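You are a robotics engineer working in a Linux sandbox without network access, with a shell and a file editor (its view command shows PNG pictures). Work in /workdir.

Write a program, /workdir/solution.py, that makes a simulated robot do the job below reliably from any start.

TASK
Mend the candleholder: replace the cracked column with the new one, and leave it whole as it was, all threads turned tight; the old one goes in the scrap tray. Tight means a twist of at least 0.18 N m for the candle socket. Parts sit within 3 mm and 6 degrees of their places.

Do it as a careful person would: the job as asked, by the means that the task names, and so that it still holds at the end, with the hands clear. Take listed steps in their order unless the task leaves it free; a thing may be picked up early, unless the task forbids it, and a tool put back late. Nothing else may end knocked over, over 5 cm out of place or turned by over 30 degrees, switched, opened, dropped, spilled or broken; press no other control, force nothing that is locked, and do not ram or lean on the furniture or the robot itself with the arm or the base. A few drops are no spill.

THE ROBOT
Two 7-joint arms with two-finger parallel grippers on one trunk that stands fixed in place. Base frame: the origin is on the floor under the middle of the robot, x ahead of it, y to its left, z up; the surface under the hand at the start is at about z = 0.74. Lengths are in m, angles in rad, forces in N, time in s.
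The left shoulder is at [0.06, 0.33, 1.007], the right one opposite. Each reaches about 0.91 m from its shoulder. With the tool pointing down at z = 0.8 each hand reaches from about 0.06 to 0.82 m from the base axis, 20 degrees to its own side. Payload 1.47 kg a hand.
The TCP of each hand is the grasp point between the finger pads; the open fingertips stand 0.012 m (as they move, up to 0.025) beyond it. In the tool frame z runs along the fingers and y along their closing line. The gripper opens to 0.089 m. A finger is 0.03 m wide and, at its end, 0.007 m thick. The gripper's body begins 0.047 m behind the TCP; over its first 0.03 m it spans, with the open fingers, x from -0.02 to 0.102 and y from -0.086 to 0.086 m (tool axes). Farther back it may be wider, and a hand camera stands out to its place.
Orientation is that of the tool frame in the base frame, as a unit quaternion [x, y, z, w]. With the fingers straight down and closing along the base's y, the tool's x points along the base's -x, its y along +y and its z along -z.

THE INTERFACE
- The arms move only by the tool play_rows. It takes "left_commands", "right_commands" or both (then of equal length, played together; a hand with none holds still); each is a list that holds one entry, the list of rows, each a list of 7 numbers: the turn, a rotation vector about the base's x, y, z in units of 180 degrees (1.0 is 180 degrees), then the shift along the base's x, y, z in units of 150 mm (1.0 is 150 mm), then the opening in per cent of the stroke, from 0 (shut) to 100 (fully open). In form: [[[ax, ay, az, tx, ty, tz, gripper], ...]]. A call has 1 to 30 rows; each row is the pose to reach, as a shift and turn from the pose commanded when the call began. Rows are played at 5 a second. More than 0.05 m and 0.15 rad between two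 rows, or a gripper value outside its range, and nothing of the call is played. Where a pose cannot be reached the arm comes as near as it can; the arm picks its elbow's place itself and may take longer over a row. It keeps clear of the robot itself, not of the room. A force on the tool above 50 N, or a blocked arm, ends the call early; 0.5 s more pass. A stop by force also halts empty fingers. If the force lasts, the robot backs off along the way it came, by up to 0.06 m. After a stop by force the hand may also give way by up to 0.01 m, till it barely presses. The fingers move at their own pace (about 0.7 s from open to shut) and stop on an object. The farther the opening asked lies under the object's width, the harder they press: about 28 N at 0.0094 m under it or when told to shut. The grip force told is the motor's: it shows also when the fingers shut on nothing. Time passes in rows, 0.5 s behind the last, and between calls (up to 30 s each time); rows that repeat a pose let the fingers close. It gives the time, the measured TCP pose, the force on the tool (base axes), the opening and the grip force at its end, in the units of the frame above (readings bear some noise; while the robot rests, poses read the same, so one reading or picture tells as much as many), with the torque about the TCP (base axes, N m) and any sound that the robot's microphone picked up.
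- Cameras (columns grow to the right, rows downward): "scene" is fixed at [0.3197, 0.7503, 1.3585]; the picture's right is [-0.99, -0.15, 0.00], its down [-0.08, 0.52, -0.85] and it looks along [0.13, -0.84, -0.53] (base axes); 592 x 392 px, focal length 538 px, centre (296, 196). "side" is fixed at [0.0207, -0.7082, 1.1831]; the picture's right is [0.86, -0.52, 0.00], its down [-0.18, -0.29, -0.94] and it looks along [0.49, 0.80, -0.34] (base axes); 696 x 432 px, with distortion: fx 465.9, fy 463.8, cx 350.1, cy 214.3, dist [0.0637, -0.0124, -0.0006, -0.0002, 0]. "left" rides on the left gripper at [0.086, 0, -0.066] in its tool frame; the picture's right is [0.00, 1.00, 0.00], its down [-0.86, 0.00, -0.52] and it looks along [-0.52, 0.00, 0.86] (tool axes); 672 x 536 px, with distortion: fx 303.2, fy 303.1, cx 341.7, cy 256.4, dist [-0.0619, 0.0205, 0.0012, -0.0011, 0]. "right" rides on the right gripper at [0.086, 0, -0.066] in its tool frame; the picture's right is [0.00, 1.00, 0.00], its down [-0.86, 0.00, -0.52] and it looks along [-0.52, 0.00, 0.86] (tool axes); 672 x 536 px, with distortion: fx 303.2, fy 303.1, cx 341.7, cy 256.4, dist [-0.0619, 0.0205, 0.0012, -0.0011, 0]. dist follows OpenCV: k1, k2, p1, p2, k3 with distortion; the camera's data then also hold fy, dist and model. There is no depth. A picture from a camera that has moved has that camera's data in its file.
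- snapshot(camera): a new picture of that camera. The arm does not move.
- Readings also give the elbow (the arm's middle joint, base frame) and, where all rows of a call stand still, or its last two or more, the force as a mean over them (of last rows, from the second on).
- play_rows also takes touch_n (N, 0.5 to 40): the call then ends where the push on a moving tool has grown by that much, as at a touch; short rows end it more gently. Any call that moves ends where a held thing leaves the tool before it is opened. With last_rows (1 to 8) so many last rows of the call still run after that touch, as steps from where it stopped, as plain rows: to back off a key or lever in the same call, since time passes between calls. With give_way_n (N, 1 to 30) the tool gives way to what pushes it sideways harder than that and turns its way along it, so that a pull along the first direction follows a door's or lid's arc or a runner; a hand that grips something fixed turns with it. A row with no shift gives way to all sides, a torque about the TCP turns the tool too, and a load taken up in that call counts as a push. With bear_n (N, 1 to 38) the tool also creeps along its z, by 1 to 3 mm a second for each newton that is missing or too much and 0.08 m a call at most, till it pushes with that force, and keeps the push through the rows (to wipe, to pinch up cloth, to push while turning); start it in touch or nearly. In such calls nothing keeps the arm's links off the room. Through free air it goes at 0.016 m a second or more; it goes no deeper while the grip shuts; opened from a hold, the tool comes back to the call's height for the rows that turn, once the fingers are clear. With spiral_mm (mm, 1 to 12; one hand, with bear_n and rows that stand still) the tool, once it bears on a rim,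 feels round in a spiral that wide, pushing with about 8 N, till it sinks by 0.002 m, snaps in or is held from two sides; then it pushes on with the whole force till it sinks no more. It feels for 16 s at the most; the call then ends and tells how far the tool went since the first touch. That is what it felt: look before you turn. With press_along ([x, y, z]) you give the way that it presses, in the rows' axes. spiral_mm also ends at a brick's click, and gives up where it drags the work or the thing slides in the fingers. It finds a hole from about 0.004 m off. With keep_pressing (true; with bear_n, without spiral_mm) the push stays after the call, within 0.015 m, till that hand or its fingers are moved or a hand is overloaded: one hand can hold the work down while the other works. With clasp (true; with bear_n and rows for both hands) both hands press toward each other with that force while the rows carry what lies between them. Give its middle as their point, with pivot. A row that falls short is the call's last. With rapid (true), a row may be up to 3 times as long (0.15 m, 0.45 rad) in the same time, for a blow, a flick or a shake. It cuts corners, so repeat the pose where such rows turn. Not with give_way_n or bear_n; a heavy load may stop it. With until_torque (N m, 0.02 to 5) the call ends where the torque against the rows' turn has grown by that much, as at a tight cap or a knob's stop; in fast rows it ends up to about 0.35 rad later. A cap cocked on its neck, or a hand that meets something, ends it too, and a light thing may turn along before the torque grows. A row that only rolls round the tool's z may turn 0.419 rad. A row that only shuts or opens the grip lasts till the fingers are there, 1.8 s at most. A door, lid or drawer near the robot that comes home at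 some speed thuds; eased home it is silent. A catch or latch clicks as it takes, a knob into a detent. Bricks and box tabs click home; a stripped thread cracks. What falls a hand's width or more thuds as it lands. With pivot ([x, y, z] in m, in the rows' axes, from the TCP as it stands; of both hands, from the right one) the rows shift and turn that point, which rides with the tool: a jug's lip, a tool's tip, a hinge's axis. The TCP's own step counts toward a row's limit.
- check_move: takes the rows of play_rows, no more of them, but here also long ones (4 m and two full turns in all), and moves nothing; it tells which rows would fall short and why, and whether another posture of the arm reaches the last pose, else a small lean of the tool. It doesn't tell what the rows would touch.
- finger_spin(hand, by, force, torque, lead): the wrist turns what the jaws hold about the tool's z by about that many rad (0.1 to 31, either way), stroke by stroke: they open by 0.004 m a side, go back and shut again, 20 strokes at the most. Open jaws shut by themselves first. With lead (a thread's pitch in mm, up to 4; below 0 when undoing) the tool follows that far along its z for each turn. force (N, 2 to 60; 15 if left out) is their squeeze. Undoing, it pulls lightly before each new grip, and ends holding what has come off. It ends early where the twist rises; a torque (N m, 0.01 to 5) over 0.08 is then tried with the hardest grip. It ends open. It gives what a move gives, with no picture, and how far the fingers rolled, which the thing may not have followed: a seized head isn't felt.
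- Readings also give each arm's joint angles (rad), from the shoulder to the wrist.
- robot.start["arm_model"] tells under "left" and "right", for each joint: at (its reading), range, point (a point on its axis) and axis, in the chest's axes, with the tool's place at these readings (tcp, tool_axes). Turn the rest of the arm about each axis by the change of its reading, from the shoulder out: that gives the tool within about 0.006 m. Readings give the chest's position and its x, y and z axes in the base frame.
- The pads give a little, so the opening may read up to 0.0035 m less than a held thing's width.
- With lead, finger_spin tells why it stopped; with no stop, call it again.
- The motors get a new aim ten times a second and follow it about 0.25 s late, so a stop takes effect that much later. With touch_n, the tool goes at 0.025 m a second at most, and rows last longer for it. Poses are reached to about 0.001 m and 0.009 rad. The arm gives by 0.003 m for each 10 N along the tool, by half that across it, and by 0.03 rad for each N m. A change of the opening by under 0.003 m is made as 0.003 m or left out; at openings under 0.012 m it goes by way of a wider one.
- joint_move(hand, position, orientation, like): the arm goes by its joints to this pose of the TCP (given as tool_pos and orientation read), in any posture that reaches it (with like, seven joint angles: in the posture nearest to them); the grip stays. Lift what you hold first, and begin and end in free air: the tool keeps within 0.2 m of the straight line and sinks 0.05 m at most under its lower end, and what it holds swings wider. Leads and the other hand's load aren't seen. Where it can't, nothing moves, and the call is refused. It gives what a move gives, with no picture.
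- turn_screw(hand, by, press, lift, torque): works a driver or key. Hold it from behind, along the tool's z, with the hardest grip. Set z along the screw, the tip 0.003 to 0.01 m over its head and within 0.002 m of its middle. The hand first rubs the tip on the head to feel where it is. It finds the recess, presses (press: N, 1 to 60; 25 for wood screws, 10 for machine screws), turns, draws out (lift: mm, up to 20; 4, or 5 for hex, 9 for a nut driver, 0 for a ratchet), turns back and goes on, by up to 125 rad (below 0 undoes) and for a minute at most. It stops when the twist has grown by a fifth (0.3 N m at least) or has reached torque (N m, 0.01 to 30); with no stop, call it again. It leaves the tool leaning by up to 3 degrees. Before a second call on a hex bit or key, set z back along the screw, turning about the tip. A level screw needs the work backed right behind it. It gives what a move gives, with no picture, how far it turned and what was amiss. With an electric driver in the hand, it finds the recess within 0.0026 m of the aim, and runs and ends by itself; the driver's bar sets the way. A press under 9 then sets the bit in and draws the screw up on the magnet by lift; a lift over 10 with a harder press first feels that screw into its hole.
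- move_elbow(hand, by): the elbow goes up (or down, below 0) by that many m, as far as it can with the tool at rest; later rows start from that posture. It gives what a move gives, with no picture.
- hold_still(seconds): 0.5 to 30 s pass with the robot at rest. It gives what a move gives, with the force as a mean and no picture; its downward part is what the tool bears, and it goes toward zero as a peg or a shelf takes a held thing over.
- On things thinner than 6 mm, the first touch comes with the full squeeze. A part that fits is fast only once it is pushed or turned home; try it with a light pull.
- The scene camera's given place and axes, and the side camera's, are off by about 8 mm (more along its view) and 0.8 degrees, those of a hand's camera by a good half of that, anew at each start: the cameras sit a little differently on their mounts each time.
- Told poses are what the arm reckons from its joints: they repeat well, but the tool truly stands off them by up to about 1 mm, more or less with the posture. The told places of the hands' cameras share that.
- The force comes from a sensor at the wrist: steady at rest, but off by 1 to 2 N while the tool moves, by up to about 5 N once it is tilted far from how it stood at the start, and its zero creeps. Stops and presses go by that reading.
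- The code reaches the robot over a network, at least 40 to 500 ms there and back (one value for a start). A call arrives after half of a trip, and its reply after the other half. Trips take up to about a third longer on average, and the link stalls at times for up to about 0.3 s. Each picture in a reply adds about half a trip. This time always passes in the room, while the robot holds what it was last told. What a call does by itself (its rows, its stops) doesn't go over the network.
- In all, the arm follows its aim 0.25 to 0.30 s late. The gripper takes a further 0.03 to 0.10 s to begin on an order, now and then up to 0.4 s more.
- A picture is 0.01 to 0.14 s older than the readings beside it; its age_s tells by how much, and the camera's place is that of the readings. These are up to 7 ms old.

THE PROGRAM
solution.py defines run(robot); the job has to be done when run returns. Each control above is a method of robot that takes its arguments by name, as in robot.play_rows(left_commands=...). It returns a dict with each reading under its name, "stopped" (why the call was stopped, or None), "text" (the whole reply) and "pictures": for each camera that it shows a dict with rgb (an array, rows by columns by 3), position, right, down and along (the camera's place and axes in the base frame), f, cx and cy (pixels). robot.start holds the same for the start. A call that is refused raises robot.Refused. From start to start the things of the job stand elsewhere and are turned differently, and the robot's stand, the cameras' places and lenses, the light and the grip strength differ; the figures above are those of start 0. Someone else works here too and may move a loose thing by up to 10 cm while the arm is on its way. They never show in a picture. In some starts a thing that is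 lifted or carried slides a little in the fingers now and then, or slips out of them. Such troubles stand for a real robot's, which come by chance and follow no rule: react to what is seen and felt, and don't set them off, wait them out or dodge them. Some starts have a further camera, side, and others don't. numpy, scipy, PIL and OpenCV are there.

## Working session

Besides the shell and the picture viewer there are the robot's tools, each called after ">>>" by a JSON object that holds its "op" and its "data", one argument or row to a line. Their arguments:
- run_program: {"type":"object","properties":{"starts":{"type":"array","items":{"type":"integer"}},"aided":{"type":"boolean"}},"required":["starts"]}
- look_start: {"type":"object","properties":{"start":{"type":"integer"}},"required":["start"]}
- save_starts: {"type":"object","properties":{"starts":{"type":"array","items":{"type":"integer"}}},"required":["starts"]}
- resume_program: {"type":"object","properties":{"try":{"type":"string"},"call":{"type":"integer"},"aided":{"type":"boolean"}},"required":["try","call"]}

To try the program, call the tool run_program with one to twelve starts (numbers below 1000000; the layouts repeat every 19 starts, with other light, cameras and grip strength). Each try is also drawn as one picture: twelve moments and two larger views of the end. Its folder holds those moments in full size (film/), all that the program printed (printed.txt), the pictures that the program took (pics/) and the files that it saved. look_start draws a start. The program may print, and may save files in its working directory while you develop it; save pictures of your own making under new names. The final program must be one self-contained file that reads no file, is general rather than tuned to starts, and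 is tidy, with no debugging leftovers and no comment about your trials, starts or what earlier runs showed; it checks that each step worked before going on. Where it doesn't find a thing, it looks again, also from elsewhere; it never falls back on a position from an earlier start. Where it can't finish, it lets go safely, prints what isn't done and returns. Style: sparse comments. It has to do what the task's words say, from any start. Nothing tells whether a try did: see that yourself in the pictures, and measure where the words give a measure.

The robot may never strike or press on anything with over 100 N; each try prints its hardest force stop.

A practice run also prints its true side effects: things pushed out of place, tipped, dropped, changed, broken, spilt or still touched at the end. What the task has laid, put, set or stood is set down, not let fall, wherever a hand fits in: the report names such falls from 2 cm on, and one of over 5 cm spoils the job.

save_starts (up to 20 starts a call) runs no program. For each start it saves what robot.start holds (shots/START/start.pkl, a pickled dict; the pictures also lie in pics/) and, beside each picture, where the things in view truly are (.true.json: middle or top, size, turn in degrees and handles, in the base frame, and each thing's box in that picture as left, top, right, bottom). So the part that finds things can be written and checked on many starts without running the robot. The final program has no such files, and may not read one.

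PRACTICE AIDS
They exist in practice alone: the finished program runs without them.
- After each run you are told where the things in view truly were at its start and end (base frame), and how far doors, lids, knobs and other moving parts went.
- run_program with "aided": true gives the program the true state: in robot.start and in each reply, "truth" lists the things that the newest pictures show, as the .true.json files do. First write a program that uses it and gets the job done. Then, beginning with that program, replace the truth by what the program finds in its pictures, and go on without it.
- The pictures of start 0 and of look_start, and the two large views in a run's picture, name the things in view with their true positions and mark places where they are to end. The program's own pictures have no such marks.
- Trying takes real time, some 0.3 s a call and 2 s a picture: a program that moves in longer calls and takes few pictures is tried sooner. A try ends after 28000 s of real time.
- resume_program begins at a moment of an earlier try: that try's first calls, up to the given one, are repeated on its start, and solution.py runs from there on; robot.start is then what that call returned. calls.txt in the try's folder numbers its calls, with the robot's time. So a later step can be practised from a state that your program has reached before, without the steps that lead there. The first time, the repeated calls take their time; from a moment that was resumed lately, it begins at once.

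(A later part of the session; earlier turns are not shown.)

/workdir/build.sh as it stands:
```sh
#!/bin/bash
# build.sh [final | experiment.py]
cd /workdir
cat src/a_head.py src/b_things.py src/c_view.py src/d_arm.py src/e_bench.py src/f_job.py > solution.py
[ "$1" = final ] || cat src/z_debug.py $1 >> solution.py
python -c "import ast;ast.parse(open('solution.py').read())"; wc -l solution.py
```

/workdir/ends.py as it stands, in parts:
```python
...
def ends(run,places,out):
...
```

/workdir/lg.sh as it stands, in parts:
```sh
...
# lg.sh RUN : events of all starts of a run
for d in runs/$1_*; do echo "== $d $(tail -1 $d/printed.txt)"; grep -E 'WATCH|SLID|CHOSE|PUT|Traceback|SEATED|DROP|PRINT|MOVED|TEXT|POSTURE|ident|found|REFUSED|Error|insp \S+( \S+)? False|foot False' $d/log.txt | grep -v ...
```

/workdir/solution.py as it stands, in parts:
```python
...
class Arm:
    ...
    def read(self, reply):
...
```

```bash
cd /workdir && ./build.sh final && cmp solution.py final_033.py && cmp solution.py runs/034_start112/solution.py && echo "identical to the tested file"; grep -n -E "open\(|pickle|truth|import |start [0-9]|debug" solution.py
```

```text
1322 solution.py
identical to the tested file
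2:import contextlib
3:import copy
4:import itertools
6:import cv2
7:import numpy as np
8:from scipy import ndimage
9:from scipy.optimize import least_squares
10:from scipy.spatial.transform import Rotation as Rot
```

>>> {"op": "run_program", "data": {
  "starts": [31416,424242],
  "aided": false
}}

```text
start 31416: the program ran to its end; ended at 660 s after 315 calls; force stops 0; side effects: none; picture: runs/036_start31416/film.png
truly, at the start (base frame, m): marble foot middle [0.517, 0.265, 0.796], turned -85.0 degrees; new column middle [0.297, 0.14, 0.775], turned -10.0 degrees; brass gallery middle [0.517, 0.265, 0.846], turned -85.0 degrees; beeswax stub middle [0.517, 0.265, 0.889], turned -85.0 degrees; glass chimney middle [0.517, 0.265, 0.902], turned -85.0 degrees; candle socket middle [0.517, 0.265, 0.862], turned -85.0 degrees; cracked column middle [0.517, 0.265, 0.803], turned -85.0 degrees; lamp scrap top [0.374, -0.063, 0.744], turned 71.0 degrees; scrap tray middle [0.374, -0.063, 0.754], turned 71.0 degrees
truly, at the end (base frame, m): marble foot middle [0.517, 0.265, 0.796], turned -85.0 degrees; new column middle [0.517, 0.265, 0.803], turned -11.0 degrees; brass gallery middle [0.517, 0.264, 0.846], turned -87.0 degrees; beeswax stub middle [0.517, 0.265, 0.889], turned -85.0 degrees; glass chimney middle [0.518, 0.265, 0.902], turned -85.0 degrees; candle socket middle [0.517, 0.265, 0.862], turned 151.0 degrees; cracked column middle [0.373, -0.069, 0.779], turned -100.0 degrees; lamp scrap top [0.374, -0.063, 0.744], turned 71.0 degrees
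The candle socket took a twist of 0.36 N m.
The candleholder is mended.

start 424242: the program ran to its end; ended at 549 s after 317 calls; force stops 0; side effects: none; picture: runs/036_start424242/film.png
truly, at the start (base frame, m): marble foot middle [0.559, 0.351, 0.796], turned -122.0 degrees; new column middle [0.554, 0.167, 0.775], turned 120.0 degrees; brass gallery middle [0.559, 0.351, 0.846], turned -122.0 degrees; beeswax stub middle [0.559, 0.351, 0.889], turned -122.0 degrees; glass chimney middle [0.559, 0.351, 0.902], turned -122.0 degrees; candle socket middle [0.559, 0.351, 0.862], turned -122.0 degrees; cracked column middle [0.559, 0.351, 0.803], turned -122.0 degrees; lamp scrap top [0.458, -0.006, 0.744], turned 37.0 degrees; scrap tray middle [0.458, -0.006, 0.754], turned 37.0 degrees
truly, at the end (base frame, m): marble foot middle [0.561, 0.349, 0.796], turned -121.0 degrees; new column middle [0.561, 0.349, 0.803], turned 119.0 degrees; brass gallery middle [0.561, 0.348, 0.846], turned -119.0 degrees; beeswax stub middle [0.561, 0.349, 0.889], turned -123.0 degrees; glass chimney middle [0.561, 0.349, 0.902], turned -126.0 degrees; candle socket middle [0.561, 0.349, 0.862], turned 59.0 degrees; cracked column middle [0.46, -0.012, 0.779], turned -119.0 degrees; lamp scrap top [0.458, -0.006, 0.744], turned 37.0 degrees
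The candle socket took a twist of 0.30 N m.
Trouble with the chimney: things have been moved.
The candleholder is mended.
```

```bash
cd /workdir && cmp solution.py runs/036_start424242/solution.py && cmp solution.py runs/033_start100/solution.py && echo "solution.py is the tested file"; grep -H Trouble runs/03[346]_*/printed.txt | sed 's#runs/##; s#/printed.txt##'; grep -h twist runs/03[346]_*/printed.txt | awk '{print $8}' | sort -n | sed -n '1p;$p'; python - <<'E'
exec(open('ends.py').read())
ends('036',{31416:(.517,.265),424242:(.561,.349)},'v/ends036.jpg')
E
```

```text
solution.py is the tested file
033_start104:Trouble with the new column: things have been moved.
033_start107:Trouble with the new column: it is not in the fingers.
034_start112:Trouble with the candle socket: the fingers did not get round it.
034_start112:Trouble with the candle socket: it is not where it was.
034_start113:Trouble with the candle socket: it is not in the fingers.
034_start114:Trouble with the candle socket: it does not go home.
034_start114:Trouble with the candle socket: it touched down early.
034_start117:Trouble with the chimney: it has slid in the fingers.
034_start640020:Trouble with the chimney: things have been moved.
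034_start77777:Trouble with the candle socket: it is not in the fingers.
036_start424242:Trouble with the chimney: things have been moved.
0.25
0.42
```

View /workdir/v/ends036.jpg

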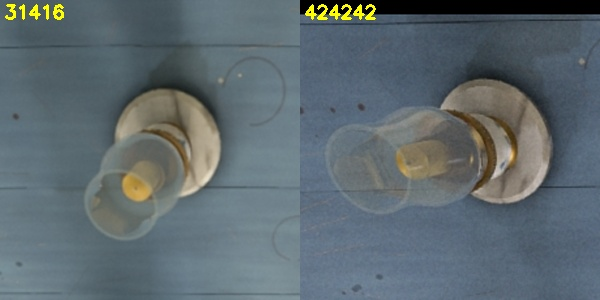

